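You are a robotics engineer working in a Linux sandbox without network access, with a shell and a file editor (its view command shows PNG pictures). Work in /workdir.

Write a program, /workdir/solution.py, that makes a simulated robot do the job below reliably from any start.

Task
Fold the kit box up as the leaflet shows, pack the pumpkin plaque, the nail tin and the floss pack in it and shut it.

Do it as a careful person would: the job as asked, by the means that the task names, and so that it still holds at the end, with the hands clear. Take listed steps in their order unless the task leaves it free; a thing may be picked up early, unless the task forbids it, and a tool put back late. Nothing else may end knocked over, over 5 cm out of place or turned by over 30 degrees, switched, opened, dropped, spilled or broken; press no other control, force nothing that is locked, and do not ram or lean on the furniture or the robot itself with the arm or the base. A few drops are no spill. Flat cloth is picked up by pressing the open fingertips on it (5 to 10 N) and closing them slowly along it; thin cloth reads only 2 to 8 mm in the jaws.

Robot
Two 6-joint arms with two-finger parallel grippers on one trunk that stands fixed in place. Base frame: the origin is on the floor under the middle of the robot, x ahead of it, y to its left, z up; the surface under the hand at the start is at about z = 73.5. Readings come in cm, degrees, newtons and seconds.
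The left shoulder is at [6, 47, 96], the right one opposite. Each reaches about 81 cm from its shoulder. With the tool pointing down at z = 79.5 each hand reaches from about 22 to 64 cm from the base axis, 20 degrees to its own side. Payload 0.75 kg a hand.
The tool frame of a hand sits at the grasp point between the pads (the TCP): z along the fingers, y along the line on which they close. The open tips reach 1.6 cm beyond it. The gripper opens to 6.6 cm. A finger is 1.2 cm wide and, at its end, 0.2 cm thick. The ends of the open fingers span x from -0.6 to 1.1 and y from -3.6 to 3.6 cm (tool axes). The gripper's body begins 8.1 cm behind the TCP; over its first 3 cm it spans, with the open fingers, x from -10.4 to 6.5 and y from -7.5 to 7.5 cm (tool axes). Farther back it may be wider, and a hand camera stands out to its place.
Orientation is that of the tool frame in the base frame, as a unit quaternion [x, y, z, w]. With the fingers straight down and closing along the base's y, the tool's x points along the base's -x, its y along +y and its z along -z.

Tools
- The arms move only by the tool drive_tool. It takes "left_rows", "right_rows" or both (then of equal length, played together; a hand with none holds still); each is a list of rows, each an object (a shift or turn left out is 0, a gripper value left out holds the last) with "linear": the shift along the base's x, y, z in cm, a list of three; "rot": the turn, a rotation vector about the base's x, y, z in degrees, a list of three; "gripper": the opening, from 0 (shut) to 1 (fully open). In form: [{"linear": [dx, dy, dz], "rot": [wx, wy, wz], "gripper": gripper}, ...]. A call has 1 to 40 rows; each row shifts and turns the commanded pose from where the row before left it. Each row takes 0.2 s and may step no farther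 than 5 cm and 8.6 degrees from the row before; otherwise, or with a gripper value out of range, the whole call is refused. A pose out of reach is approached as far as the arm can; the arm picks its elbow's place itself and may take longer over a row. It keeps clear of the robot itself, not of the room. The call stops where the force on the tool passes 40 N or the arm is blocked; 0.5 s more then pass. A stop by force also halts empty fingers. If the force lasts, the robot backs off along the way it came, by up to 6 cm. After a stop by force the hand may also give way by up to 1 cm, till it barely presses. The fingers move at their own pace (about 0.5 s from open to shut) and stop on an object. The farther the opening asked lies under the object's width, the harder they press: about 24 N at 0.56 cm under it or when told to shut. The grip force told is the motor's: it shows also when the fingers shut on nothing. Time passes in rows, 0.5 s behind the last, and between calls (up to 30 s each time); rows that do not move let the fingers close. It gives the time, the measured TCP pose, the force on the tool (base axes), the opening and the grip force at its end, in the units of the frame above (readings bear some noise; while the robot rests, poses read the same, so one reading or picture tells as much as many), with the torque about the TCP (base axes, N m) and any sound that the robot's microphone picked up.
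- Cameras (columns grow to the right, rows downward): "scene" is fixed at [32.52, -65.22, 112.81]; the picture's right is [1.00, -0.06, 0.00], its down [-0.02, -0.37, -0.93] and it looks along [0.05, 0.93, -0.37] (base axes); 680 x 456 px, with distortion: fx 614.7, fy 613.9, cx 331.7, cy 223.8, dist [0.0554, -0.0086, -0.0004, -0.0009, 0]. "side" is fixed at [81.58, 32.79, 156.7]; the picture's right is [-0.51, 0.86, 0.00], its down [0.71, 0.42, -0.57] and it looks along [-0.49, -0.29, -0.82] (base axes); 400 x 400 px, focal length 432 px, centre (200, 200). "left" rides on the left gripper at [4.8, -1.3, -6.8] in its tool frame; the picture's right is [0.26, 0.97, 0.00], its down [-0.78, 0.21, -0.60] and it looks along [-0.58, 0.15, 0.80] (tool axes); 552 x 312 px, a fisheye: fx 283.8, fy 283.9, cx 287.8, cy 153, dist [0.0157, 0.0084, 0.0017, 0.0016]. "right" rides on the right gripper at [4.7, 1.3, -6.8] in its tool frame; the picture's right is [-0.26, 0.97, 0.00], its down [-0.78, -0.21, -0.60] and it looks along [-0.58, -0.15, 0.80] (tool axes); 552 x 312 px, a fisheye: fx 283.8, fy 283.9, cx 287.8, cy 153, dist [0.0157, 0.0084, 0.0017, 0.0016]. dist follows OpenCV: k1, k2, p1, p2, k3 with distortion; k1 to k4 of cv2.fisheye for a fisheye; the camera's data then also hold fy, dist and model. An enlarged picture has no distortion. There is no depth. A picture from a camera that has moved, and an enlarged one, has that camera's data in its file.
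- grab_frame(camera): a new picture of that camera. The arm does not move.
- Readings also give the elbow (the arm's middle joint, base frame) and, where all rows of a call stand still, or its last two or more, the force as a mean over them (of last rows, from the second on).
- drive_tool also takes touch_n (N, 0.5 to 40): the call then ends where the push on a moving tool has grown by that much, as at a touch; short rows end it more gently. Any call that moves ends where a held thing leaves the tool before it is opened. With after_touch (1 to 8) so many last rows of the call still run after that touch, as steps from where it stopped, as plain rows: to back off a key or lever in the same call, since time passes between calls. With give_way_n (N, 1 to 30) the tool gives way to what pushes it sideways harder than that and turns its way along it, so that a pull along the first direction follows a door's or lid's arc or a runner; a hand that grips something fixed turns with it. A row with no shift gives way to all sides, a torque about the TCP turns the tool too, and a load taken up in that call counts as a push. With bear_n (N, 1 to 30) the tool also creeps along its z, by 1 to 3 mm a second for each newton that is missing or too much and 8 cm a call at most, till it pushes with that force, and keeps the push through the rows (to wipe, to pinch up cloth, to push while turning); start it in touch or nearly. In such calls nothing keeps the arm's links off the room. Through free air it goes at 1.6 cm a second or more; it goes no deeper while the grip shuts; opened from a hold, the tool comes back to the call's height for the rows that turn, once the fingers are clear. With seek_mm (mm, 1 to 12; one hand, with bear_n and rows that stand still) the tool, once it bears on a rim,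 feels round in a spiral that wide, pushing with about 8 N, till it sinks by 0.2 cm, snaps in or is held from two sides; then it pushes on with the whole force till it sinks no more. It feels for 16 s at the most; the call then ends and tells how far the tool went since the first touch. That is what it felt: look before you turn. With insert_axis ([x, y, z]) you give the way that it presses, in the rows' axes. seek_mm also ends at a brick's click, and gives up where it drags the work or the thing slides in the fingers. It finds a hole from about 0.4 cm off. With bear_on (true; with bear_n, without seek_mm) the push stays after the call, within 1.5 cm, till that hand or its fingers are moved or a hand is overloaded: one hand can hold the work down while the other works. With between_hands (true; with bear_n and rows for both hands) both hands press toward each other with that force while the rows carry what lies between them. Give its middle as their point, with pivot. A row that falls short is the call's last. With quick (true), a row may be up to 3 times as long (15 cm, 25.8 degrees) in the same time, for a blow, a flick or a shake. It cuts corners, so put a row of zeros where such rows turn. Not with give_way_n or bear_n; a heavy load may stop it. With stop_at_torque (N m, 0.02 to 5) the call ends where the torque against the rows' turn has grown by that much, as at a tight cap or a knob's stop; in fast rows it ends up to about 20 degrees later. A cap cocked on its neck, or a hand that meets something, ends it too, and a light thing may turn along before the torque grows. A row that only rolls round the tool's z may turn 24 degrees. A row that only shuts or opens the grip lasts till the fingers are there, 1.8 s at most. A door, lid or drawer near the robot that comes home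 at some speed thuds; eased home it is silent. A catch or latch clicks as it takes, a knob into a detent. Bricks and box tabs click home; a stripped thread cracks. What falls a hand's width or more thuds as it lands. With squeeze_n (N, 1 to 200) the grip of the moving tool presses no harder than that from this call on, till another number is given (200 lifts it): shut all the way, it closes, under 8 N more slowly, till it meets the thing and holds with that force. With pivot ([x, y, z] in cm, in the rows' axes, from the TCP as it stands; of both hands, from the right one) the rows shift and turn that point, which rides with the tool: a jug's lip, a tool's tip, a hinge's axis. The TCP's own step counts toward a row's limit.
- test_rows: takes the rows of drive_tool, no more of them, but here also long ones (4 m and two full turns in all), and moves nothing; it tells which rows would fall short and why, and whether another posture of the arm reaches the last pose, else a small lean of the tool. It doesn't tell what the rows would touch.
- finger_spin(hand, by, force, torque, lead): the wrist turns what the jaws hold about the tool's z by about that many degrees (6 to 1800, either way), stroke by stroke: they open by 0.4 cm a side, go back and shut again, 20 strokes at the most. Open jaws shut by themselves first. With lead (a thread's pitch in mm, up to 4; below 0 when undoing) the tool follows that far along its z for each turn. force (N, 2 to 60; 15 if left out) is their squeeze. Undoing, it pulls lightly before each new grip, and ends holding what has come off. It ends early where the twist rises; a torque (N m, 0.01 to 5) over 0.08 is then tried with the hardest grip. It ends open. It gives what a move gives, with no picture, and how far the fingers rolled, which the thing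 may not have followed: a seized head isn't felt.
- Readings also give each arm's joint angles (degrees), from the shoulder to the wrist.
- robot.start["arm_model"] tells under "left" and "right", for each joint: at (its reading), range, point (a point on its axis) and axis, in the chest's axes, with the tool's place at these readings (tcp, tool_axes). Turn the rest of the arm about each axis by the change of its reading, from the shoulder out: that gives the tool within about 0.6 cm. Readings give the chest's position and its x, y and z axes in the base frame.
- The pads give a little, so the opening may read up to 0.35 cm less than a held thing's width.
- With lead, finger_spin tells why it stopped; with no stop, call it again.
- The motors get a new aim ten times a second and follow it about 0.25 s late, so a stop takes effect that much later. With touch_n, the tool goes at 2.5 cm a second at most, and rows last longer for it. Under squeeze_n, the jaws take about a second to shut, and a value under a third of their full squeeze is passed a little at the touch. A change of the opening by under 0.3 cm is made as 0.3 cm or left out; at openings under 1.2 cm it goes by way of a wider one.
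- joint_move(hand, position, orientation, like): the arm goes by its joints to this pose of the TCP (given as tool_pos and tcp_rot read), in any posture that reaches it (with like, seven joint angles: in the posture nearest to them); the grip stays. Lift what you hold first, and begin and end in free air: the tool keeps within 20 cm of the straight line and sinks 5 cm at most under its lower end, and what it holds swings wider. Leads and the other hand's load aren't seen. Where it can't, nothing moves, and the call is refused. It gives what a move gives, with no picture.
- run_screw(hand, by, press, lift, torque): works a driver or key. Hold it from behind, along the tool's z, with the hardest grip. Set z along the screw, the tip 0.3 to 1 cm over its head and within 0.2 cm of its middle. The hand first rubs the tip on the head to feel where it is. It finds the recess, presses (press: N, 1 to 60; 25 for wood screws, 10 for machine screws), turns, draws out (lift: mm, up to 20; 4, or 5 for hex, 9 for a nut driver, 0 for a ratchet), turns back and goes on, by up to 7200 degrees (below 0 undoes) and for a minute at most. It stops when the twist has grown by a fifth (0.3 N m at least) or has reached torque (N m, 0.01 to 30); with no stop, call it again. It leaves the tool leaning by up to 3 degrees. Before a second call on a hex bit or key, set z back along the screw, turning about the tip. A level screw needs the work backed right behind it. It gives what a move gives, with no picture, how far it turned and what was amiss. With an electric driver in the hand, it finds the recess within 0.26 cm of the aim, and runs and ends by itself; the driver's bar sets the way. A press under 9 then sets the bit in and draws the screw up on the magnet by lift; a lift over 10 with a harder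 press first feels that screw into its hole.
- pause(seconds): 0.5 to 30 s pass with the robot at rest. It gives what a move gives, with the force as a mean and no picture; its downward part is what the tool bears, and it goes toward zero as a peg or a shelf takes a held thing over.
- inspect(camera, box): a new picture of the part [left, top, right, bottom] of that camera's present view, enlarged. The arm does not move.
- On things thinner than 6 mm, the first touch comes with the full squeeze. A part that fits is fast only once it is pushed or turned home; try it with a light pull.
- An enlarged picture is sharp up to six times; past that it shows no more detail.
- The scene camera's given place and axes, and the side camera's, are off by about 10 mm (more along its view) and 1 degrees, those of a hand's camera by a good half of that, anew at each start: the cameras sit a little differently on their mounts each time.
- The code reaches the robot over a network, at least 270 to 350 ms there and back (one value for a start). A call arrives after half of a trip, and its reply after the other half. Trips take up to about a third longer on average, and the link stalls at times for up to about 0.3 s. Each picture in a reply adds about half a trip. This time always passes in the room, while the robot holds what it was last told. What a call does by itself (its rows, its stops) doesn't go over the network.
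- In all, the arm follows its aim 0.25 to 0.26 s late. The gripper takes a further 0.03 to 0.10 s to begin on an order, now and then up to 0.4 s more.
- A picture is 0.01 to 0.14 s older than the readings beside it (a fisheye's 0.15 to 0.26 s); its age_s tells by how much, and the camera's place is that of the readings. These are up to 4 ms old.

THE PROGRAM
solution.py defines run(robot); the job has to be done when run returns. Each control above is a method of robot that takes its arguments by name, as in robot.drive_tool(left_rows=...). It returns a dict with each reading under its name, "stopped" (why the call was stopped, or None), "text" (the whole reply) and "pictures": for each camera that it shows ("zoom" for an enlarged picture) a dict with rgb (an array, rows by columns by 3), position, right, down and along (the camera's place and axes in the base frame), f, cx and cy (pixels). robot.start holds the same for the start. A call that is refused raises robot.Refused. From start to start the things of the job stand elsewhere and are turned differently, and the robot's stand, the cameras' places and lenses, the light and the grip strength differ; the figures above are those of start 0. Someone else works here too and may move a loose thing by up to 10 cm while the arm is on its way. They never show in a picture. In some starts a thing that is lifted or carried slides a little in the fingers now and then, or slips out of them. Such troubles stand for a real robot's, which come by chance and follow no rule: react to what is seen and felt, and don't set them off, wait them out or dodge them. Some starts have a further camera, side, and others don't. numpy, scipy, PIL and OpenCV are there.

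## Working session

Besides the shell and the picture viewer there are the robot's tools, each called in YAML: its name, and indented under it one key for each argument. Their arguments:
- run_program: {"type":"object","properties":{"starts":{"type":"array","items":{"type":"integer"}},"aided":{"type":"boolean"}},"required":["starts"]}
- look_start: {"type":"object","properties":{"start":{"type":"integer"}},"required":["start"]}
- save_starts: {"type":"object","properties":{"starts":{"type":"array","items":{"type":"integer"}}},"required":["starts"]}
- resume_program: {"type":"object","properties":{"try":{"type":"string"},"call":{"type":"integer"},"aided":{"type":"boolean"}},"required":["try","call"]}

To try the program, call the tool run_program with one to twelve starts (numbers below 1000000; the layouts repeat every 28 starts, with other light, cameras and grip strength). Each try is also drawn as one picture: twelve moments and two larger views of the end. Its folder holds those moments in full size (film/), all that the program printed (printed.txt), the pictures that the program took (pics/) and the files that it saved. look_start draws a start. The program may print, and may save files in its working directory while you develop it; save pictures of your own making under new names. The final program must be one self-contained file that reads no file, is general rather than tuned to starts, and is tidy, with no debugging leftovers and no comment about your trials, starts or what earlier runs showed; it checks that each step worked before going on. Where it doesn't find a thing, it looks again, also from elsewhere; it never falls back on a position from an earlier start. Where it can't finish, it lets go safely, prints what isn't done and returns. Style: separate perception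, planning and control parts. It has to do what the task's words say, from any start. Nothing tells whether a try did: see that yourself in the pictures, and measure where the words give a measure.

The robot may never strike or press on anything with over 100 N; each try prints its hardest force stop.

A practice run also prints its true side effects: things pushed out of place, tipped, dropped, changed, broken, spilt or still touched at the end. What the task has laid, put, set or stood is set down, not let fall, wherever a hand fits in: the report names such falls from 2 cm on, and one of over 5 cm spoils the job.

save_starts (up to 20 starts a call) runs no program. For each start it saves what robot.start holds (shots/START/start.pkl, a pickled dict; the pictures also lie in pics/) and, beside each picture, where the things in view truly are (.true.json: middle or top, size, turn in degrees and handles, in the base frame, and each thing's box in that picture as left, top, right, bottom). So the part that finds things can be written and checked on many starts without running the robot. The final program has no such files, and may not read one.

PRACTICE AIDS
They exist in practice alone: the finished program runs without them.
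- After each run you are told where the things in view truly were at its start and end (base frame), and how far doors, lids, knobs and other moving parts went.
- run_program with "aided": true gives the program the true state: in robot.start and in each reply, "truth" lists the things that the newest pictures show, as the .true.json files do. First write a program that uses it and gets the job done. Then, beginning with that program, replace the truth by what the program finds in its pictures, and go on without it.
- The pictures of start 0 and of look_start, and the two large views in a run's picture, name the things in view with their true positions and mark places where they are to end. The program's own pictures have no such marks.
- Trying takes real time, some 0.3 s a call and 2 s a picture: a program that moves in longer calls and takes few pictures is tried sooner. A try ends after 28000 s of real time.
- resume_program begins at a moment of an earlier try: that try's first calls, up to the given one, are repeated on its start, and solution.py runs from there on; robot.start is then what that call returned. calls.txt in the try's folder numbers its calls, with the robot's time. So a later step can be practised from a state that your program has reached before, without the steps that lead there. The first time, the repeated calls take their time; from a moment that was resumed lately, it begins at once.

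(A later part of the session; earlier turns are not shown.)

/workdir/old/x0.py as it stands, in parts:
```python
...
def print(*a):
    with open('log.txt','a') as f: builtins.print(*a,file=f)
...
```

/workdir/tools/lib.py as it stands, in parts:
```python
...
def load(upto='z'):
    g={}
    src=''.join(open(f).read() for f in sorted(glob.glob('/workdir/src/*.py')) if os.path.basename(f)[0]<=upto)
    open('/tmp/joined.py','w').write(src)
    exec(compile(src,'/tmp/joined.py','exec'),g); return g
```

```bash
cd /workdir; cat old/use_e.py old/use_f.py; cat tools/dev.py tools/mk.py tools/lg tools/mont.py tools/lib.py
```

```text
def lid_log(job, tag=''):
    t = DEV['truth']; g = lambda k: round(t.get('kit box '+k, {}).get('now', -99)); B = inv(job.box)
    note(tag, f"b{ang('back')} l{ang('lid')} f{ang('flap')} w{ang('left wing')},{ang('right wing')} e{ang('left back ear')},{ang('right back ear')}", 'L', (B@job.left.pose())[1:3,3].round(1), (B[:3,:3]@job.left.force()).round(), 'R', (B[:3,:3]@job.right.force()).round())
def hold_ridge(job, x=0, N=20):
    a = job.right; W = [(0.5,9,-50),(1.8,6.3,-50),(2.0,5.4,-50,0,6),(2.0,5.1,-50,1,N)]
    room, f = max((a.leeway([tipstep(Crease(job.box,'front',f), x, *w).pose for w in W]), f) for f in (1,-1)); c = Crease(job.box,'front',f)
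    a.travel(tipstep(c,x,*W[0]).pose, 0); a.trim(); a.move(*[tipstep(c,x,*w) for w in W[1:]], speed=.8, rest=1); note('hold', room, f); job.hold = (f, x)
def leave_ridge(job):
    a = job.right; f, x = job.hold; c = Crease(job.box,'front',f); a.move(*[tipstep(c,x,*w) for w in [(2,5.3,-50),(1.6,6.2,-50),(-3,7.5,-50),(-6,12,-40)]])
def lift_lid(job, h='left wing', top=92):
    a = job.left; s = np.sign(PANELS[h].hinge[0])
    def G(theta, flip, r=2.4):
        p = face_pose(np.eye(4), {h: job.angles[h]}, h, r, 0, flip); tip = p[:3,3]
        return job.box @ about(PANELS['back'].hinge, X, theta) @ about(tip, X, -38) @ p
    room, f = max((a.leeway([G(t, f) for t in range(0, top, 15)]), f) for f in (1,-1)); note('lift', room, f)
    back = lambda p, d: p @ frame(origin=-d*Z)
    a.travel(back(G(0,f),6), 3.0, floor=TABLE+10); a.trim(); a.move(Step(G(0,f)), rest=1); a.move(Step(G(0,f),0), rest=4, squeeze=15); lid_log(job, a.opening())
    for lo, hi in ((0,10),(10,20),(20,35),(35,55),(55,75),(75,top)):
        a.move(*[Step(G(t,f)) for t in np.linspace(lo,hi,5)[1:]], rest=1); lid_log(job, hi)
    a.move(*[Step(G(t,f)) for t in np.linspace(top,55,9)], rest=1); lid_log(job)
    a.move(Step(G(55,f),3), rest=2); a.move(Step(back(G(55,f),7)), rest=1); lid_log(job)
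def lid_step(job, yaw, b, l, s, lean, N=0, x=0):
    t = np.radians(b+l); d, n = np.array([0,np.cos(t),np.sin(t)]), np.array([0,np.sin(t),-np.cos(t)])
    off = .15 + .48*abs(np.cos(np.radians(b+l-90+lean))) + max(0, (14.25-s)*np.tan(np.radians(17-(b+l-90+lean))))
    P = np.array([x, 7.65+5.3*np.cos(np.radians(b)), 5.3*np.sin(np.radians(b))]) + s*d + off*n
    return Step(job.box @ frame(downward(yaw, lean, 90), P), OPEN, job.box[:3,:3]@(-N*n))
def push_lid(job):
    a = job.left; W = [(36,0,10.5,45),(48,0,10.5,45),(60,0,10,45),(70,1,9,45),(80,2,8,45),(88,5,7,45,2),(90,14,6,42,3),(90,25,5.5,35,3),(90,40,5.5,25,2),(90,50,6,18,2),(90,58,6.5,15,2),(90,66,7.5,12,1),(90,73,8.5,8,1),(90,80,9.5,5,1),(90,86,10,0,1),(90,90,10.5,0,6),(90,90,10.5,0,14),(90,90,10.5,0,24)]
    room, yaw = max((a.leeway([lid_step(job, y, *w).pose for w in W]), y) for y in (90,-90)); note("push", room, yaw); job.yaw = yaw
    first = lid_step(job, yaw, *W[0]).pose
    a.travel(first @ frame(origin=-7*Z), OPEN, floor=TABLE+24); a.move(Step(first), rest=1); a.trim()
    for k, w in enumerate(W[1:]):
        a.move(lid_step(job, yaw, *w), speed=1.2, rest=1); lid_log(job, w[:2])
        if w[1] == 58: leave_ridge(job); lid_log(job); save(job, 'nearly')
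    a.move(lid_step(job, yaw, 90,90,10.5,0), Step(frame(origin=6*Z)@lid_step(job, yaw, 90,90,10.5,0).pose), rest=1); lid_log(job)
def bend_back(job, h, goal):
    a = job.left; G = lambda t, f, r=2.6: face_pose(job.box, {h: t}, h, r, 0, f); t0 = job.angles[h]
    room, f = max((a.leeway([G(t0, f), G(goal, f)]), f) for f in (1,-1))
    a.travel(G(t0, f, 7), 2.5, floor=TABLE+10); a.trim(); a.move(Step(G(t0, f)), rest=1); a.move(Step(G(t0, f), 0), rest=4, squeeze=20)
    a.move(*[Step(G(t, f), None, -4*Z) for t in np.linspace(t0, goal, 6)], rest=1); a.move(Step(G(goal, f), 2.5), rest=2); a.move(Step(G(goal, f, 8)), rest=1); lid_log(job, room)
def push_lid(job):
    a = job.left; W = [(36,0,10.5,45),(60,0,10,45),(80,2,8,45),(90,14,6,42,3),(90,40,5.5,25,2),(90,58,6.5,15,2),(90,66,7,12,2),(90,72,7.5,10,3),(90,76,8,8,3),(90,79,8,6,3),(90,83,8.5,4,4),(90,87,9,2,5),(90,90,9.5,0,6),(90,90,9.5,0,14),(90,90,9.5,0,24)]
    room, yaw = max((a.leeway([lid_step(job, y, *w).pose for w in W]), y) for y in (90,-90)); note("push", room, yaw); job.yaw = yaw
    first = lid_step(job, yaw, *W[0]).pose
    a.travel(first @ frame(origin=-7*Z), OPEN, floor=TABLE+24); a.move(Step(first), rest=1); a.trim()
    for k, w in enumerate(W[1:]):
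        a.move(lid_step(job, yaw, *w), speed=1.2, rest=1); lid_log(job, w[:2])
        if w[1] == 58: save(job, 'nearly')
        if w[1] == 79: leave_ridge(job); lid_log(job)
    job.link.picture('scene'); end = lid_step(job, yaw, 90,90,9.5,0)
    a.move(end, Step(frame(origin=1*Z)@end.pose), rest=1); lid_log(job); a.move(Step(frame(origin=6*Z)@end.pose), rest=1); lid_log(job)
def leave_ridge(job):
    a = job.right; f, x = job.hold; c = Crease(job.box,'front',f); a.move(*[tipstep(c,x,*w) for w in [(2,5.4,-50),(1.0,5.9,-50),(-1,6.3,-50),(-3,7.5,-50),(-6,12,-40)]], speed=1)
def fold2(job,h,want,target):
    a=job.left; c=crease_for(job,h); note('room',h,c.room,c.flip); a.travel(c.step(2,15,OPEN,height=11).pose,OPEN,floor=TABLE+10); a.look(); true_box(job,(0,.4))
    for k in range(5):
        c=Crease(job.box,h,c.flip); angle=job.angles.get(h,0)
        if angle>want: break
        a.move(Step(c.step(c.inset_for(angle),0,OPEN,height=7).pose))
        if angle<3: scoop(a,c,h)
        elif angle<30: hoist(a,c,h,angle)
        else: close(a,c,h,angle,target)
        a.move(Step(c.step(2,15,OPEN,height=11).pose),rest=1); a.look(); true_angles(job); true_box(job,(0,.4))
def push_lid(job):
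    a = job.left; W = [(36,0,10.5,45),(60,0,10,45),(80,2,8,45),(90,14,6,42,3),(90,35,5.5,28,2),(90,50,6,18,2)]
    room, yaw = max((a.leeway([lid_step(job, y, *w).pose for w in W]), y) for y in (90,-90)); note("push", room, yaw); job.yaw = yaw
    first = lid_step(job, yaw, *W[0]).pose
    a.travel(first @ frame(origin=-7*Z), OPEN, floor=TABLE+24); a.move(Step(first), rest=1); a.trim()
    for w in W[1:]: a.move(lid_step(job, yaw, *w), speed=1.2, rest=1); lid_log(job, w[:2])
    save(job,'nearly')
def shut_lid(job):
    a, b = job.left, job.right; f, x = job.hold; c = Crease(job.box,'front',f); R = lambda *w: tipstep(c,x,*w)
    def L(l, h=4.6, lean=12, N=1): return lid_step(job, job.yaw, 90, l, h/np.sin(np.radians(l)), lean, N)
    b.move(*[R(*w) for w in [(2,5.4,-50),(1.0,5.9,-50),(-1.2,6.5,-55),(-3,8.8,-55)]], speed=1, rest=1); lid_log(job)
    a.move(L(61), speed=.6, rest=1); lid_log(job,61)
    b.move(R(-1,8.8,-55), R(1.0,8.6,-55,4), speed=.6, rest=1); lid_log(job)
    for l, w in ((66,(1.3,7.8)),(70,(1.3,7.2)),(74,(1.2,6.8)),(78,(1.0,6.5))):
        b.move(R(*w,-55,4,2), speed=.6); a.move(L(l,N=5), speed=.6, rest=1); lid_log(job,l)
    b.move(R(-2,7,-50), R(-6,12,-40), rest=1); lid_log(job); save(job,'in')
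    for l, N in ((84,5),(90,5),(90,10),(90,16)): a.move(L(l,N=N), speed=.6, rest=1); lid_log(job,l)
    for l in (90,84,70,50): a.move(L(l,N=0), speed=.6, rest=1); lid_log(job,l)
    job.link.call('pause', seconds=20); lid_log(job)
def together(job, lefts, rights):
    r = job.link.call('drive_tool', left_rows=[job.left.row(s) for s in lefts], right_rows=[job.right.row(s) for s in rights])
    if r['stopped']: raise Trouble(r['stopped'])
def shut_lid(job):
    a, b = job.left, job.right; f, x = job.hold; c = Crease(job.box,'front',f); R = lambda *w: tipstep(c,x,*w); f0 = job.angles['flap']
    def L(l, h=7, lean=12, N=1): return lid_step(job, job.yaw, 90, l, h/np.sin(np.radians(l)), lean, N)
    def F(l, f, N=0, r=2.8):
        p = apply(panel_frames({'back':90,'lid':l,'flap':f})['flap'], (0, 27.2+r, -.35)); n = np.radians(l+f-180)
        return R(p[1]+7.65, p[2], -55, N*np.cos(n), -N*np.sin(n))
    a.move(L(50), L(55), speed=.8, rest=1); lid_log(job,55)
    b.move(*[R(*w) for w in [(2,5.4,-50),(1.0,5.9,-50),(-1.2,6.5,-55),(-3,8.8,-55)]], speed=1, rest=1); lid_log(job)
    a.move(L(58), speed=.6, rest=1); lid_log(job,58)
    b.move(F(58,f0-15), F(58,f0), F(58,112,4), speed=.6, rest=1); lid_log(job)
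    for ls in ((60,62,64,64),(66,68,70,70),(72,74,76,76)):
        together(job, [L(l,N=4) for l in ls], [F(l,112,4) for l in ls]); lid_log(job,ls[-1])
    b.move(R(-2,7,-55), R(-6,12,-40), rest=1); lid_log(job); save(job,'in')
    for l, N in ((84,5),(90,5),(90,10),(90,16)): a.move(L(l,N=N), speed=.6, rest=1); lid_log(job,l)
    for l in (90,84,70,50): a.move(L(l,N=0), speed=.6, rest=1); lid_log(job,l)
    job.link.call('pause', seconds=20); lid_log(job)
def rear_step(job, flip, A, lean, N=0, n=(0,1), w=6.4):
    axes = downward(0 if flip>0 else 180, lean, 90); at = np.array([0, -w/2*flip, 0])
    return Step(job.box @ frame(axes, np.r_[0, A] - axes@at), w, job.box[:3,:3]@np.r_[0, -N*np.array(n)], at)
def on_lid(job, flip, b, l, s, lean, N=0):
    t = np.radians(b+l); d, n = np.array([np.cos(t),np.sin(t)]), np.array([np.sin(t),-np.cos(t)])
    off = .25 + max(0, (14.25-s)*np.tan(np.radians(24-(b+l-90+lean))))
    return rear_step(job, flip, np.array([7.65+5.3*np.cos(np.radians(b)), 5.3*np.sin(np.radians(b))]) + s*d + off*n, lean, N, n if b+l<140 else (0,1))
def push_lid(job):
    a = job.left; W = [(40,0,11,48),(60,0,10,45),(80,2,8,45),(90,14,6,42,3),(90,35,5.6,40,2),(90,50,5.6,39,2),(90,58,5.6,39,3)]
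    room, f = max((a.leeway([on_lid(job, f, *w).pose for w in W]), f) for f in (1,-1)); note("push", room, f); job.flip = f
    first = on_lid(job, f, *W[0]).pose
    a.travel(first @ frame(origin=-7*Z), 6.4, floor=TABLE+24); a.move(Step(first), rest=1); a.trim()
    for w in W[1:]: a.move(on_lid(job, f, *w), speed=1.2, rest=1); lid_log(job, w[:2])
    save(job,'nearly')
def shut_lid(job):
    a, b = job.left, job.right; f, x = job.hold; c = Crease(job.box,'front',f); R = lambda *w: tipstep(c,x,*w); f0 = job.angles['flap']
    def L(l, N=3): return rear_step(job, job.flip, (3.0, 5.3 + 4.65/np.tan(np.radians(l)) + .25/np.sin(np.radians(l))), 39, N)
    def F(l, f, N=0, r=2.8):
        p = apply(panel_frames({'back':90,'lid':l,'flap':f})['flap'], (0, 27.2+r, -.35)); n = np.radians(l+f-180)
        return R(p[1]+7.65, p[2], -55, N*np.cos(n), -N*np.sin(n))
    a.move(L(59), speed=.6, rest=1); lid_log(job,59)
    b.move(*[R(*w) for w in [(2,5.4,-50),(1.0,5.9,-50),(-1.2,6.5,-55),(-3,8.8,-55)]], speed=1, rest=1); lid_log(job)
    b.move(F(59,f0-20), F(59,f0), speed=.6, rest=1); lid_log(job)
    for g in (80,97,114): b.move(F(59,g,5), speed=.6, rest=1); lid_log(job,g)
    for ls in ((61,63,65,65),(67,69,71,71),(73,75,77,77)):
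        together(job, [L(l+2,N=6) for l in ls], [F(l,np.interp(l,(71,77),(114,106)),5) for l in ls]); lid_log(job,ls[-1])
    b.move(R(0,6.6,-55), R(-2,7,-55), R(-6,12,-40), speed=1, rest=1); lid_log(job); save(job,'in')
    for l, N in ((84,6),(90,6),(90,12),(90,18)): a.move(L(l,N=N), speed=.6, rest=1); lid_log(job,l)
    for l in (90,84,70,50): a.move(L(l,N=0), speed=.6, rest=1); lid_log(job,l)
    job.link.call('pause', seconds=20); lid_log(job)


# ======== development wrapper
import pickle, base64, builtins, traceback
np.set_printoptions(precision=2, suppress=True, linewidth=200)
DEV = {'n': 0, 'pics': [], 'truth': {}}
def parts():
    o = ''
    for k, t in DEV['truth'].items():
        if k == 'kit box': o = f"[{t['centre'][0]},{t['centre'][1]} {t['yaw']:.0f}" + (f" t{t['tilt']}" if t['tilt'] else '') + o
        elif abs(t.get('now', 0)) > 1.5: o += ' ' + ''.join(w[0] for w in k[8:].split()) + f"={t['now']:.0f}" + ('' if t['n'] >= DEV['n'] - 1 else '?')
    return o + ']' if o else ''
def note(*a):
    with open('log.txt', 'a') as f: builtins.print(DEV['n'], *[round(float(x), 2) if isinstance(x, (float, np.floating)) else x for x in a], parts(), file=f)
class Counted:
    def __init__(s, r): s.r = r; s.start = r.start; s.Refused = r.Refused
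    def __getattr__(s, k):
        def f(**kw):
            r = getattr(s.r, k)(**kw); DEV['n'] += 1
            for t in r.get('truth', []): DEV['truth'][t['name']] = {**t, 'n': DEV['n']}
            for key in r:
                if 'sound' in key or 'heard' in key: note('SOUND', r[key])
            return r
        return f
_look = Arm.look
def look_(self, margin=5):
    v, c = _look(self, margin); j = DEV.get('job')
    with open('views.pkl', 'ab') as f:
        pickle.dump(dict(n=DEV['n'], side=self.side, rgb=v.rgb.astype(np.uint8), hidden=np.packbits(v.hidden), view={k: x for k, x in v.__dict__.items() if k not in ('rgb', 'hidden')}, camera=c, box=j and j.box, angles=j and dict(j.angles), truth=dict(DEV['truth'])), f)
    return v, c
Arm.look = look_
def save(job, tag):
    def arm(a): d = dict(a.__dict__); d.pop('link'); c = d.pop('calibration'); d['cal'] = (c.side, c.nominal_lens, c.errors, c.anchor); return d
    st = dict(n=DEV['n'], truth=DEV['truth'], left=arm(job.left), right=arm(job.right), job={k: v for k, v in job.__dict__.items() if k not in ('link', 'left', 'right')})
    pickle.dump(st, open(f'state_{tag}.pkl', 'wb')); note('SAVE', tag)
def begin(robot):
    robot = Counted(robot)
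    if not STATE:
        job = DEV['job'] = Job(robot); return job
    st = pickle.loads(base64.b64decode(STATE)); job = DEV['job'] = Job.__new__(Job); job.link = Link(robot); job.__dict__.update(st['job']); DEV['n'] = st['n']; DEV['truth'] = st['truth']
    for side in ('left', 'right'):
        a = Arm.__new__(Arm); d = st[side]; a.calibration = Calibration(*d.pop('cal')); a.excess = np.zeros(3); a.__dict__.update(d); a.link = job.link; setattr(job, side, a)
    return job
def true_angles(job):
    names = {'front wall': 'front', 'wall top': 'top', 'inner wall': 'inner', 'back wall': 'back', 'lid flap': 'flap', 'left lid wing': 'left wing', 'right lid wing': 'right wing'}
    for k, t in DEV['truth'].items():
        if 'now' in t: job.angles[names.get(k[8:], k[8:])] = t['now']
def st(arm, tag, F=None):
    F = np.eye(4) if F is None else F; p = inv(F) @ arm.pose(); e = inv(F) @ arm.aim()
    note(tag, 'p', p[:3, 3].round(2), 'e', (p - e)[:3, 3].round(1), rotvec(p[:3, :3] @ e[:3, :3].T).round(1), 'F', (F[:3, :3].T @ arm.force()).round(), 'w', arm.opening(), arm.reading('grip_force'))
def run(robot):
    job = begin(robot)
    try: experiment(job)
    except Exception as e: note('FAIL', repr(e)[:300], [(f.name, f.lineno) for f in traceback.extract_tb(e.__traceback__)][1:])
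def true_box(job, offset=(0, -.7)):
    t = DEV['truth']['kit box']; job.box = lying(t['centre'][0] + offset[0], t['centre'][1] + offset[1], t['yaw'])
def adopt(job, n):
    DEV['n'] = n; start = job.link.readings
    for t in start.get('truth', []): DEV['truth'][t['name']] = {**t, 'n': n}
    for a in (job.left, job.right): a.squeeze = 0; a.restart(a.told_pose()); a.resync()
# mk.py [run tag]: joins src + dev + tools/e.py into solution.py, optionally with a saved state
import sys,glob,base64,pickle
src=''.join(open(f).read() for f in sorted(glob.glob('/workdir/src/*.py')))
state=''
if len(sys.argv)>2:
    f=glob.glob(f'/workdir/runs/{sys.argv[1]}*/state_{sys.argv[2]}.pkl')[0]; state=base64.b64encode(open(f,'rb').read()).decode(); print(f,'call',pickle.load(open(f,'rb'))['n'])
s=src+open('/workdir/tools/dev.py').read()+f'\nSTATE = {state!r}\n'+''.join(open(f).read() for f in sorted(glob.glob('/workdir/tools/use_*.py')))+open('/workdir/tools/e.py').read()
compile(s,'solution.py','exec'); open('/workdir/solution.py','w').write(s)
#!/bin/bash
# lg [n runs] [grep -v pattern] ; env Q = sed pattern of part names to drop
for d in $(ls -d /workdir/runs/* | tail -${1:-1}); do echo "== $(basename $d)"; grep -v "${2:-^$}" $d/log.txt | sed -E "s/np.float64//g; s/\[ */[/g; s/\. /  /g; s/\.\]/]/g; s/  */ /g; s/ (${Q:-zzz})=[-0-9?]*//g" | cut -c1-${W:-230}; done
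import sys,cv2,numpy as np,glob
# usage: mont.py cols width files...
cols=int(sys.argv[1]); w=int(sys.argv[2]); fs=sys.argv[3:]
ims=[]
for f in fs:
    im=cv2.imread(f); h=int(w*0.66); s=min(w/im.shape[1],h/im.shape[0]); im=cv2.resize(im,None,fx=s,fy=s,interpolation=cv2.INTER_AREA if s<1 else cv2.INTER_CUBIC)
    o=np.zeros((h,w,3),np.uint8); o[:im.shape[0],:im.shape[1]]=im[:h,:w]
    cv2.putText(o,f.split('/')[-1][:-4],(3,14),0,0.5,(0,0,255),1); ims.append(o)
while len(ims)%cols: ims.append(ims[0]*0)
cv2.imwrite('/workdir/pics/m.png',np.vstack([np.hstack(ims[i:i+cols]) for i in range(0,len(ims),cols)]))
import glob,sys,os
def load(upto='z'):
    g={}
    src=''.join(open(f).read() for f in sorted(glob.glob('/workdir/src/*.py')) if os.path.basename(f)[0]<=upto)
    open('/tmp/joined.py','w').write(src)
    exec(compile(src,'/tmp/joined.py','exec'),g); return g
```

```bash
cd /workdir; ls shots/16 shots/16/pics; python3 -c "
import json
d=json.load(open('shots/16/pics/000_scene.true.json'))
print(type(d))
for t in (d if isinstance(d,list) else d.get('things',d)): print(t)
"; cat tools/lay.py; cat tools/t_old.py; cat tools/off.py; cat tools/vw.py; ls runs | tail -5; nproc
```

```text
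shots/16:
pics
start.pkl

shots/16/pics:
000_left.json
000_left.png
000_left.true.json
000_right.json
000_right.png
000_right.true.json
000_scene.json
000_scene.png
000_scene.true.json
000_side.json
000_side.png
000_side.true.json
<class 'dict'>
{'name': 'kit box', 'centre': [35.7, 11.0, 73.6], 'size': [15.3, 15.3, 0.3], 'yaw': 5.0, 'tilt': 0, 'foot_top_z': [73.5, 73.8], 'box': [351, 256, 481, 318]}
{'name': 'pumpkin plaque', 'centre': [47.9, -13.1, 74.3], 'size': [5.7, 5.3, 1.6], 'yaw': -20.0, 'tilt': 0, 'foot_top_z': [73.5, 75.1], 'box': [402, 370, 456, 417]}
{'name': 'kit box inside', 'top': [35.7, 11.2, 73.8], 'size': [12.6, 11.6], 'yaw': 5.0}
{'name': 'nail tin', 'centre': [25.0, -16.9, 74.3], 'size': [5.6, 3.8, 1.6], 'yaw': -88.0, 'tilt': 0, 'foot_top_z': [73.5, 75.1], 'box': [218, 326, 270, 364]}
{'name': 'floss pack', 'centre': [33.8, -16.2, 74.3], 'size': [5.8, 3.4, 1.6], 'yaw': 161.0, 'tilt': 0, 'foot_top_z': [73.5, 75.1], 'box': [281, 343, 333, 387]}
{'name': 'kit box left side', 'centre': [25.4, 10.2, 73.6], 'moves': 'turns', 'axis': [-0.08, 1.0, 0.0], 'pivot': [28.1, 10.4, 73.6], 'now': -0.0, 'shut_open': [90.0, 0.0], 'box': [321, 251, 389, 293]}
{'name': 'kit box front wall', 'centre': [36.5, 0.7, 73.6], 'moves': 'turns', 'axis': [-1.0, -0.08, 0.0], 'pivot': [36.3, 3.4, 73.6], 'now': -0.0, 'shut_open': [90.0, 0.0], 'box': [334, 293, 453, 337]}
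{'name': 'kit box back wall', 'centre': [34.8, 21.3, 73.6], 'moves': 'turns', 'axis': [1.0, 0.08, 0.0], 'pivot': [35.0, 18.7, 73.6], 'now': -0.0, 'shut_open': [90.0, 0.0], 'box': [390, 245, 487, 273]}
{'name': 'string pin', 'centre': [30.8, -23.6, 75.9], 'size': [1.4, 1.4, 3.3], 'yaw': -90.0, 'tilt': 0, 'foot_top_z': [74.3, 77.6], 'box': [236, 362, 250, 384]}
{'name': 'kit box right side', 'centre': [46.0, 11.9, 73.6], 'moves': 'turns', 'axis': [0.08, -1.0, 0.0], 'pivot': [43.3, 11.7, 73.6], 'now': -0.0, 'shut_open': [90.0, 0.0], 'box': [453, 274, 514, 326]}
{'name': 'string pin', 'centre': [26.8, -23.6, 75.9], 'size': [1.4, 1.4, 3.3], 'yaw': -90.0, 'tilt': 0, 'foot_top_z': [74.3, 77.6], 'box': [208, 350, 222, 372]}
{'name': 'kit box left front ear', 'centre': [26.3, -0.1, 73.6], 'handles': [[27.5, -2.2, 73.6]], 'moves': 'turns', 'axis': [-1.0, -0.08, 0.0], 'pivot': [25.9, 2.9, 73.6], 'now': -0.0, 'shut_open': [90.0, 0.0], 'box': [309, 284, 351, 310]}
{'name': 'string pin', 'centre': [34.8, -23.6, 75.9], 'size': [1.4, 1.4, 3.3], 'yaw': -90.0, 'tilt': 0, 'foot_top_z': [74.3, 77.6], 'box': [266, 373, 280, 397]}
{'name': 'kit box wall top', 'centre': [36.8, -2.2, 73.6], 'moves': 'turns', 'axis': [-1.0, -0.08, 0.0], 'pivot': [36.8, -1.9, 73.6], 'now': -0.0, 'shut_open': [90.0, 0.0], 'box': [335, 309, 439, 337]}
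{'name': 'kit box left back ear', 'centre': [24.6, 20.4, 73.6], 'handles': [[25.4, 22.7, 73.6]], 'moves': 'turns', 'axis': [1.0, 0.08, 0.0], 'pivot': [24.7, 17.4, 73.6], 'now': 0.0, 'shut_open': [90.0, 0.0], 'box': [363, 240, 400, 256]}
{'name': 'string pin', 'centre': [38.8, -23.6, 75.9], 'size': [1.4, 1.4, 3.3], 'yaw': -90.0, 'tilt': 0, 'foot_top_z': [74.3, 77.6], 'box': [297, 387, 312, 411]}
import sys; sys.path.insert(0,'/workdir/tools'); import lib; globals().update(lib.load('c'))
import json,glob,pickle
tiles=[]; names={}; k=3.4
for s in range(28):
    T={}
    for f in glob.glob(f'shots/{s}/pics/*.true.json'):
        for t in json.load(open(f))['things']:
            if 'centre' in t: T[t['name'],tuple(t['centre'])]=t
    d=pickle.load(open(f'shots/{s}/start.pkl','rb'))
    Xg,Yg=np.meshgrid(10+np.arange(240)/k,72-np.arange(370)/k); P=np.stack([Xg,Yg,Xg*0+73.5],-1); im=np.zeros((370,240,3),np.uint8)
    for c in('scene','side'):
        if c not in d['pictures']: continue
        v=View(d['pictures'][c]); uv=v.pixels(apply(inv(v.pose),P)).astype(np.float32); w=cv2.remap(v.rgb,uv[...,0],uv[...,1],cv2.INTER_LINEAR).astype(np.uint8)
        m=v.sees(uv)
        if c=='scene' or not (im.any(-1).mean()>.75): im[m]=w[m]
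    im=im[...,::-1].copy(); px=lambda P:np.int32(np.c_[(P[:,0]-10)*k,(72-P[:,1])*k])
    for y in(0,20,40,60): cv2.polylines(im,[px(np.array([[10,y],[85,y]]))],0,(0,220,220))
    for x in(17,40,60): cv2.polylines(im,[px(np.array([[x,72],[x,-50]]))],0,(0,220,220))
    for (n,c),t in T.items():
        names[n]=names.get(n,0)+1
        if n=='string pin' or 'size' not in t: continue
        a=np.radians(t.get('yaw',0)); R=np.array([[np.cos(a),-np.sin(a)],[np.sin(a),np.cos(a)]]); w,h=np.array(t['size'][:2])/2
        P=np.array([[-w,-h],[w,-h],[w,h],[-w,h]])
        col=(0,0,255) if n in('nail tin','floss pack','pumpkin plaque') else (255,0,0)
        if n=='kit box': P=np.array([[-7,-19],[7,-19],[7.5,-13],[13,-13],[13,13],[11.7,25],[6,31.6],[-6,31.6],[-11.7,25],[-13,13],[-13,-13],[-7.5,-13]]); col=(0,120,200)
        cv2.polylines(im,[px(P@R.T+c[:2])],1,col)
    cv2.putText(im,str(s),(2,15),0,.5,(0,255,0)); tiles.append(im)
print(names)
cv2.imwrite('pics/m.png',np.vstack([np.hstack(tiles[i:i+7]) for i in range(0,28,7)]))
import sys,glob,pickle,time; sys.path.insert(0,'/workdir/tools')
from lib import load
globals().update(load('d')); np.set_printoptions(precision=2,suppress=True,linewidth=200)
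NAMES={'front wall': 'front', 'wall top': 'top', 'inner wall': 'inner', 'back wall': 'back', 'lid flap': 'flap', 'left lid wing': 'left wing', 'right lid wing': 'right wing'}
def records(pat):
    for f in sorted(glob.glob(f'/workdir/runs/{pat}*/views.pkl')):
        with open(f,'rb') as h:
            while True:
                try: r=pickle.load(h)
                except EOFError: break
                v=View.__new__(View); v.__dict__.update(r['view']); v.rgb=r['rgb'].astype(np.float32); v.hidden=np.unpackbits(r['hidden'])[:v.rgb.shape[0]*v.rgb.shape[1]].reshape(v.rgb.shape[:2])
                v.terms=np.r_[v.dist[3::-1],1]; v.camera=r['camera']
                r['v']=v; r['run']=f.split('/')[-2]; r['true']={**FLAT,**{NAMES.get(k[8:],k[8:]):(t['now'] if abs(t['now'])>1 else 0) for k,t in r['truth'].items() if 'now' in t}}
                r['fresh']={NAMES.get(k[8:],k[8:]) for k,t in r['truth'].items() if 'now' in t and t['n']>=r['n']}
                yield r
if __name__=='__main__':
  rng=np.random.default_rng(0); out=[]
  for r in [r for r in records('0') if r['run']>'040' and r['camera'][2,3]>94 and 'kit box' in r['truth'] and r['truth']['kit box']['n']>=r['n']][::2]:
    t=r['truth']['kit box']; true=np.r_[t['centre'][:2],t['yaw']]; hs=sorted(h for h in r['fresh'] if r['true'][h]>5 and h not in('top',))
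    if not hs: continue
    h=hs[rng.integers(len(hs))]; a={k:x+(x!=0)*rng.normal()*2 for k,x in r['true'].items()}; a[h]+=rng.normal()*15
    t0=time.time(); fit,lead=track_box([r['v']],lying(true+rng.normal(size=3)*(1.2,1.2,4),BOX_LEVEL),a,{h:(-10,110)})
    e=place_of(fit.box)-true; out.append(np.r_[e,fit.angles[h]-r['true'][h]])
    print(r['run'][:3],r['n'],f"z{r['camera'][2,3]-73.5:.0f}",e.round(1),h,round(r['true'][h]),round(out[-1][3]),f"lead {lead:.0f} sh {fit.share:.2f} {fit.count} t{time.time()-t0:.1f}")
# offline helper: from off import *; job=state('064','front')
import sys,glob,pickle,numpy as np
sys.path.insert(0,'/workdir/tools')
from lib import load
globals().update(load()); np.set_printoptions(precision=2,suppress=True,linewidth=200)
def state(run,tag):
    st=pickle.load(open(glob.glob(f'/workdir/runs/{run}*/state_{tag}.pkl')[0],'rb')); job=Job.__new__(Job); job.__dict__.update(st['job'])
    for side in ('left','right'):
        a=Arm.__new__(Arm); d=st[side]; a.calibration=Calibration(*d.pop('cal')); a.__dict__.update(d); setattr(job,side,a)
    return job
import sys,glob,pickle
sys.path.insert(0,'/workdir/tools')
from off import *
NAMES={'front wall': 'front', 'wall top': 'top', 'inner wall': 'inner', 'back wall': 'back', 'lid flap': 'flap', 'left lid wing': 'left wing', 'right lid wing': 'right wing'}
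def records(pat):
    for f in sorted(glob.glob(f'/workdir/runs/{pat}*/views.pkl')):
        with open(f,'rb') as h:
            while True:
                try: r=pickle.load(h)
                except EOFError: break
                v=View.__new__(View); v.__dict__.update(r['view']); v.rgb=r['rgb'].astype(np.float32); v.hidden=np.unpackbits(r['hidden'])[:v.rgb.shape[0]*v.rgb.shape[1]].reshape(v.rgb.shape[:2])
                r['v']=v; r['run']=f.split('/')[-2]; r['true']={NAMES.get(k[8:],k[8:]):t['now'] for k,t in r['truth'].items() if 'now' in t}
                r['fresh']={NAMES.get(k[8:],k[8:]) for k,t in r['truth'].items() if 'now' in t and t['n']>=r['n']}
                yield r
077_start16
078_start16
079_start16
080_start16
081_start16
2
```

View /workdir/start0/pics/000_scene.png

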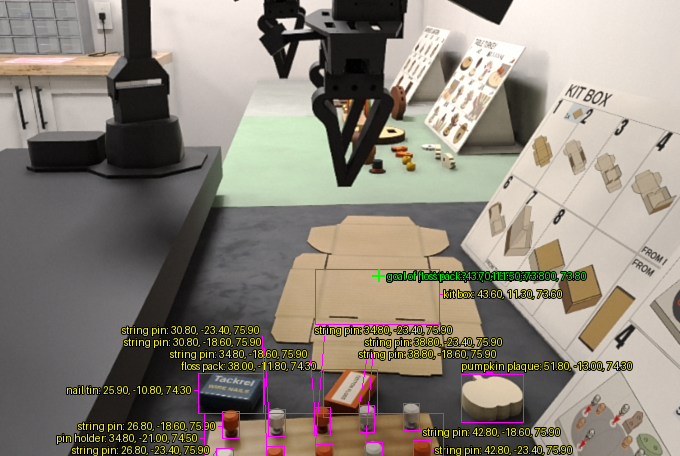

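View /workdir/start0/pics/000_side.png

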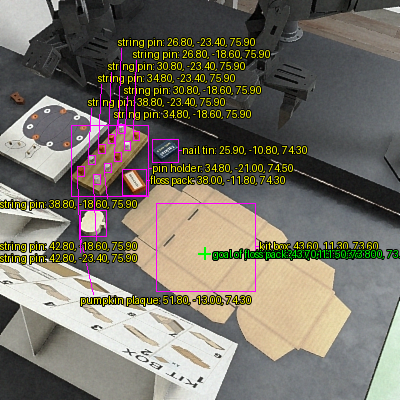

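```bash
cd /workdir; cat > tools/lay.py <<'EOF'
import json,glob,pickle,numpy as np,cv2,sys
def proj(p,P):
    R=np.array([p['right'],p['down'],p['along']]); c=(P-np.array(p['position']))@R.T; z=np.maximum(c[...,2:],1e-3); xy=c[...,:2]/z
    r2=(xy**2).sum(-1,keepdims=True); k=list(p.get('dist',[0,0]))
    return xy*(1+k[0]*np.minimum(r2,1)+k[1]*np.minimum(r2,1)**2)*p['f']+[p['cx'],p['cy']]
def things(s):
    T={}
    for f in glob.glob(f'/workdir/shots/{s}/pics/*.true.json'):
        for t in json.load(open(f))['things']:
            if 'centre' in t: T[t['name'],tuple(t['centre'])]=t
    return list(T.values())
if __name__=='__main__':
  tiles=[]; k=3.4
  for s in range(28):
    d=pickle.load(open(f'shots/{s}/start.pkl','rb'))
    Xg,Yg=np.meshgrid(10+np.arange(240)/k,72-np.arange(370)/k); P=np.stack([Xg,Yg,Xg*0+73.5],-1); im=np.zeros((370,240,3),np.uint8)
    for c in('scene','side'):
        if c not in d['pictures']: continue
        p=d['pictures'][c]; rgb=np.asarray(p['rgb']); uv=proj(p,P).astype(np.float32); w=cv2.remap(rgb,uv[...,0],uv[...,1],cv2.INTER_LINEAR)
        m=(uv>0).all(-1)&(uv<rgb.shape[1::-1]).all(-1)
        if c=='scene' or not (im.any(-1).mean()>.75): im[m]=w[m]
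    im=im[...,::-1].copy(); px=lambda P:np.int32(np.c_[(P[:,0]-10)*k,(72-P[:,1])*k])
    for y in(0,20,40,60): cv2.polylines(im,[px(np.array([[10,y],[85,y]]))],0,(0,220,220))
    for x in(17,40,60): cv2.polylines(im,[px(np.array([[x,72],[x,-50]]))],0,(0,220,220))
    for t in things(s):
        n=t['name']; c=t['centre']
        if n=='string pin' or 'size' not in t: continue
        a=np.radians(t.get('yaw',0)); R=np.array([[np.cos(a),-np.sin(a)],[np.sin(a),np.cos(a)]]); w,h=np.array(t['size'][:2])/2
        P=np.array([[-w,-h],[w,-h],[w,h],[-w,h]])
        col=(0,0,255) if n in('nail tin','floss pack','pumpkin plaque') else (255,0,0)
        if n=='kit box': P=np.array([[-7,-19],[7,-19],[7.5,-13],[13,-13],[13,13],[11.7,25],[6,31.6],[-6,31.6],[-11.7,25],[-13,13],[-13,-13],[-7.5,-13]]); col=(0,120,200)
        cv2.polylines(im,[px(P@R.T+c[:2])],1,col)
    cv2.putText(im,str(s),(2,15),0,.5,(0,255,0)); tiles.append(im)
  cv2.imwrite('pics/m.png',np.vstack([np.hstack(tiles[i:i+7]) for i in range(0,28,7)]))
EOF
python3 tools/lay.py
cat > /tmp/crop.py <<'EOF'
import json,glob,cv2,numpy as np
rows=[]
for name in ('pumpkin plaque','nail tin','floss pack'):
    L=[]
    for s in range(28):
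        for cam in ('right','left'):
            for t in json.load(open(f'/workdir/shots/{s}/pics/000_{cam}.true.json'))['things']:
                if t['name']==name:
                    l,tp,r,b=t['box']; im=cv2.imread(f'/workdir/shots/{s}/pics/000_{cam}.png'); cx,cy=(l+r)//2,(tp+b)//2
                    if 45<cx<505 and 45<cy<265: L.append(cv2.resize(im[cy-45:cy+45,cx-45:cx+45],(140,140),interpolation=cv2.INTER_CUBIC))
    print(name,len(L)); L=(L+[L[0]*0]*20)[:20]; rows+= [np.hstack(L[:10]),np.hstack(L[10:])]
cv2.imwrite('/workdir/pics/items.png',np.vstack(rows))
EOF
python3 /tmp/crop.py; ls runs/081*; cat runs/081*/printed.txt | tail -5
```

```text
calls.txt
film
film.png
log.txt
pics
printed.txt
solution.py
state_in.pkl
state_nearly.pkl
state_shut.pkl
views.pklTraceback (most recent call last):
  File "/tmp/crop.py", line 9, in <module>
    l,tp,r,b=t['box']; im=cv2.imread(f'/workdir/shots/{s}/pics/000_{cam}.png'); cx,cy=(l+r)//2,(tp+b)//2
             ~^^^^^^^
KeyError: 'box'
```

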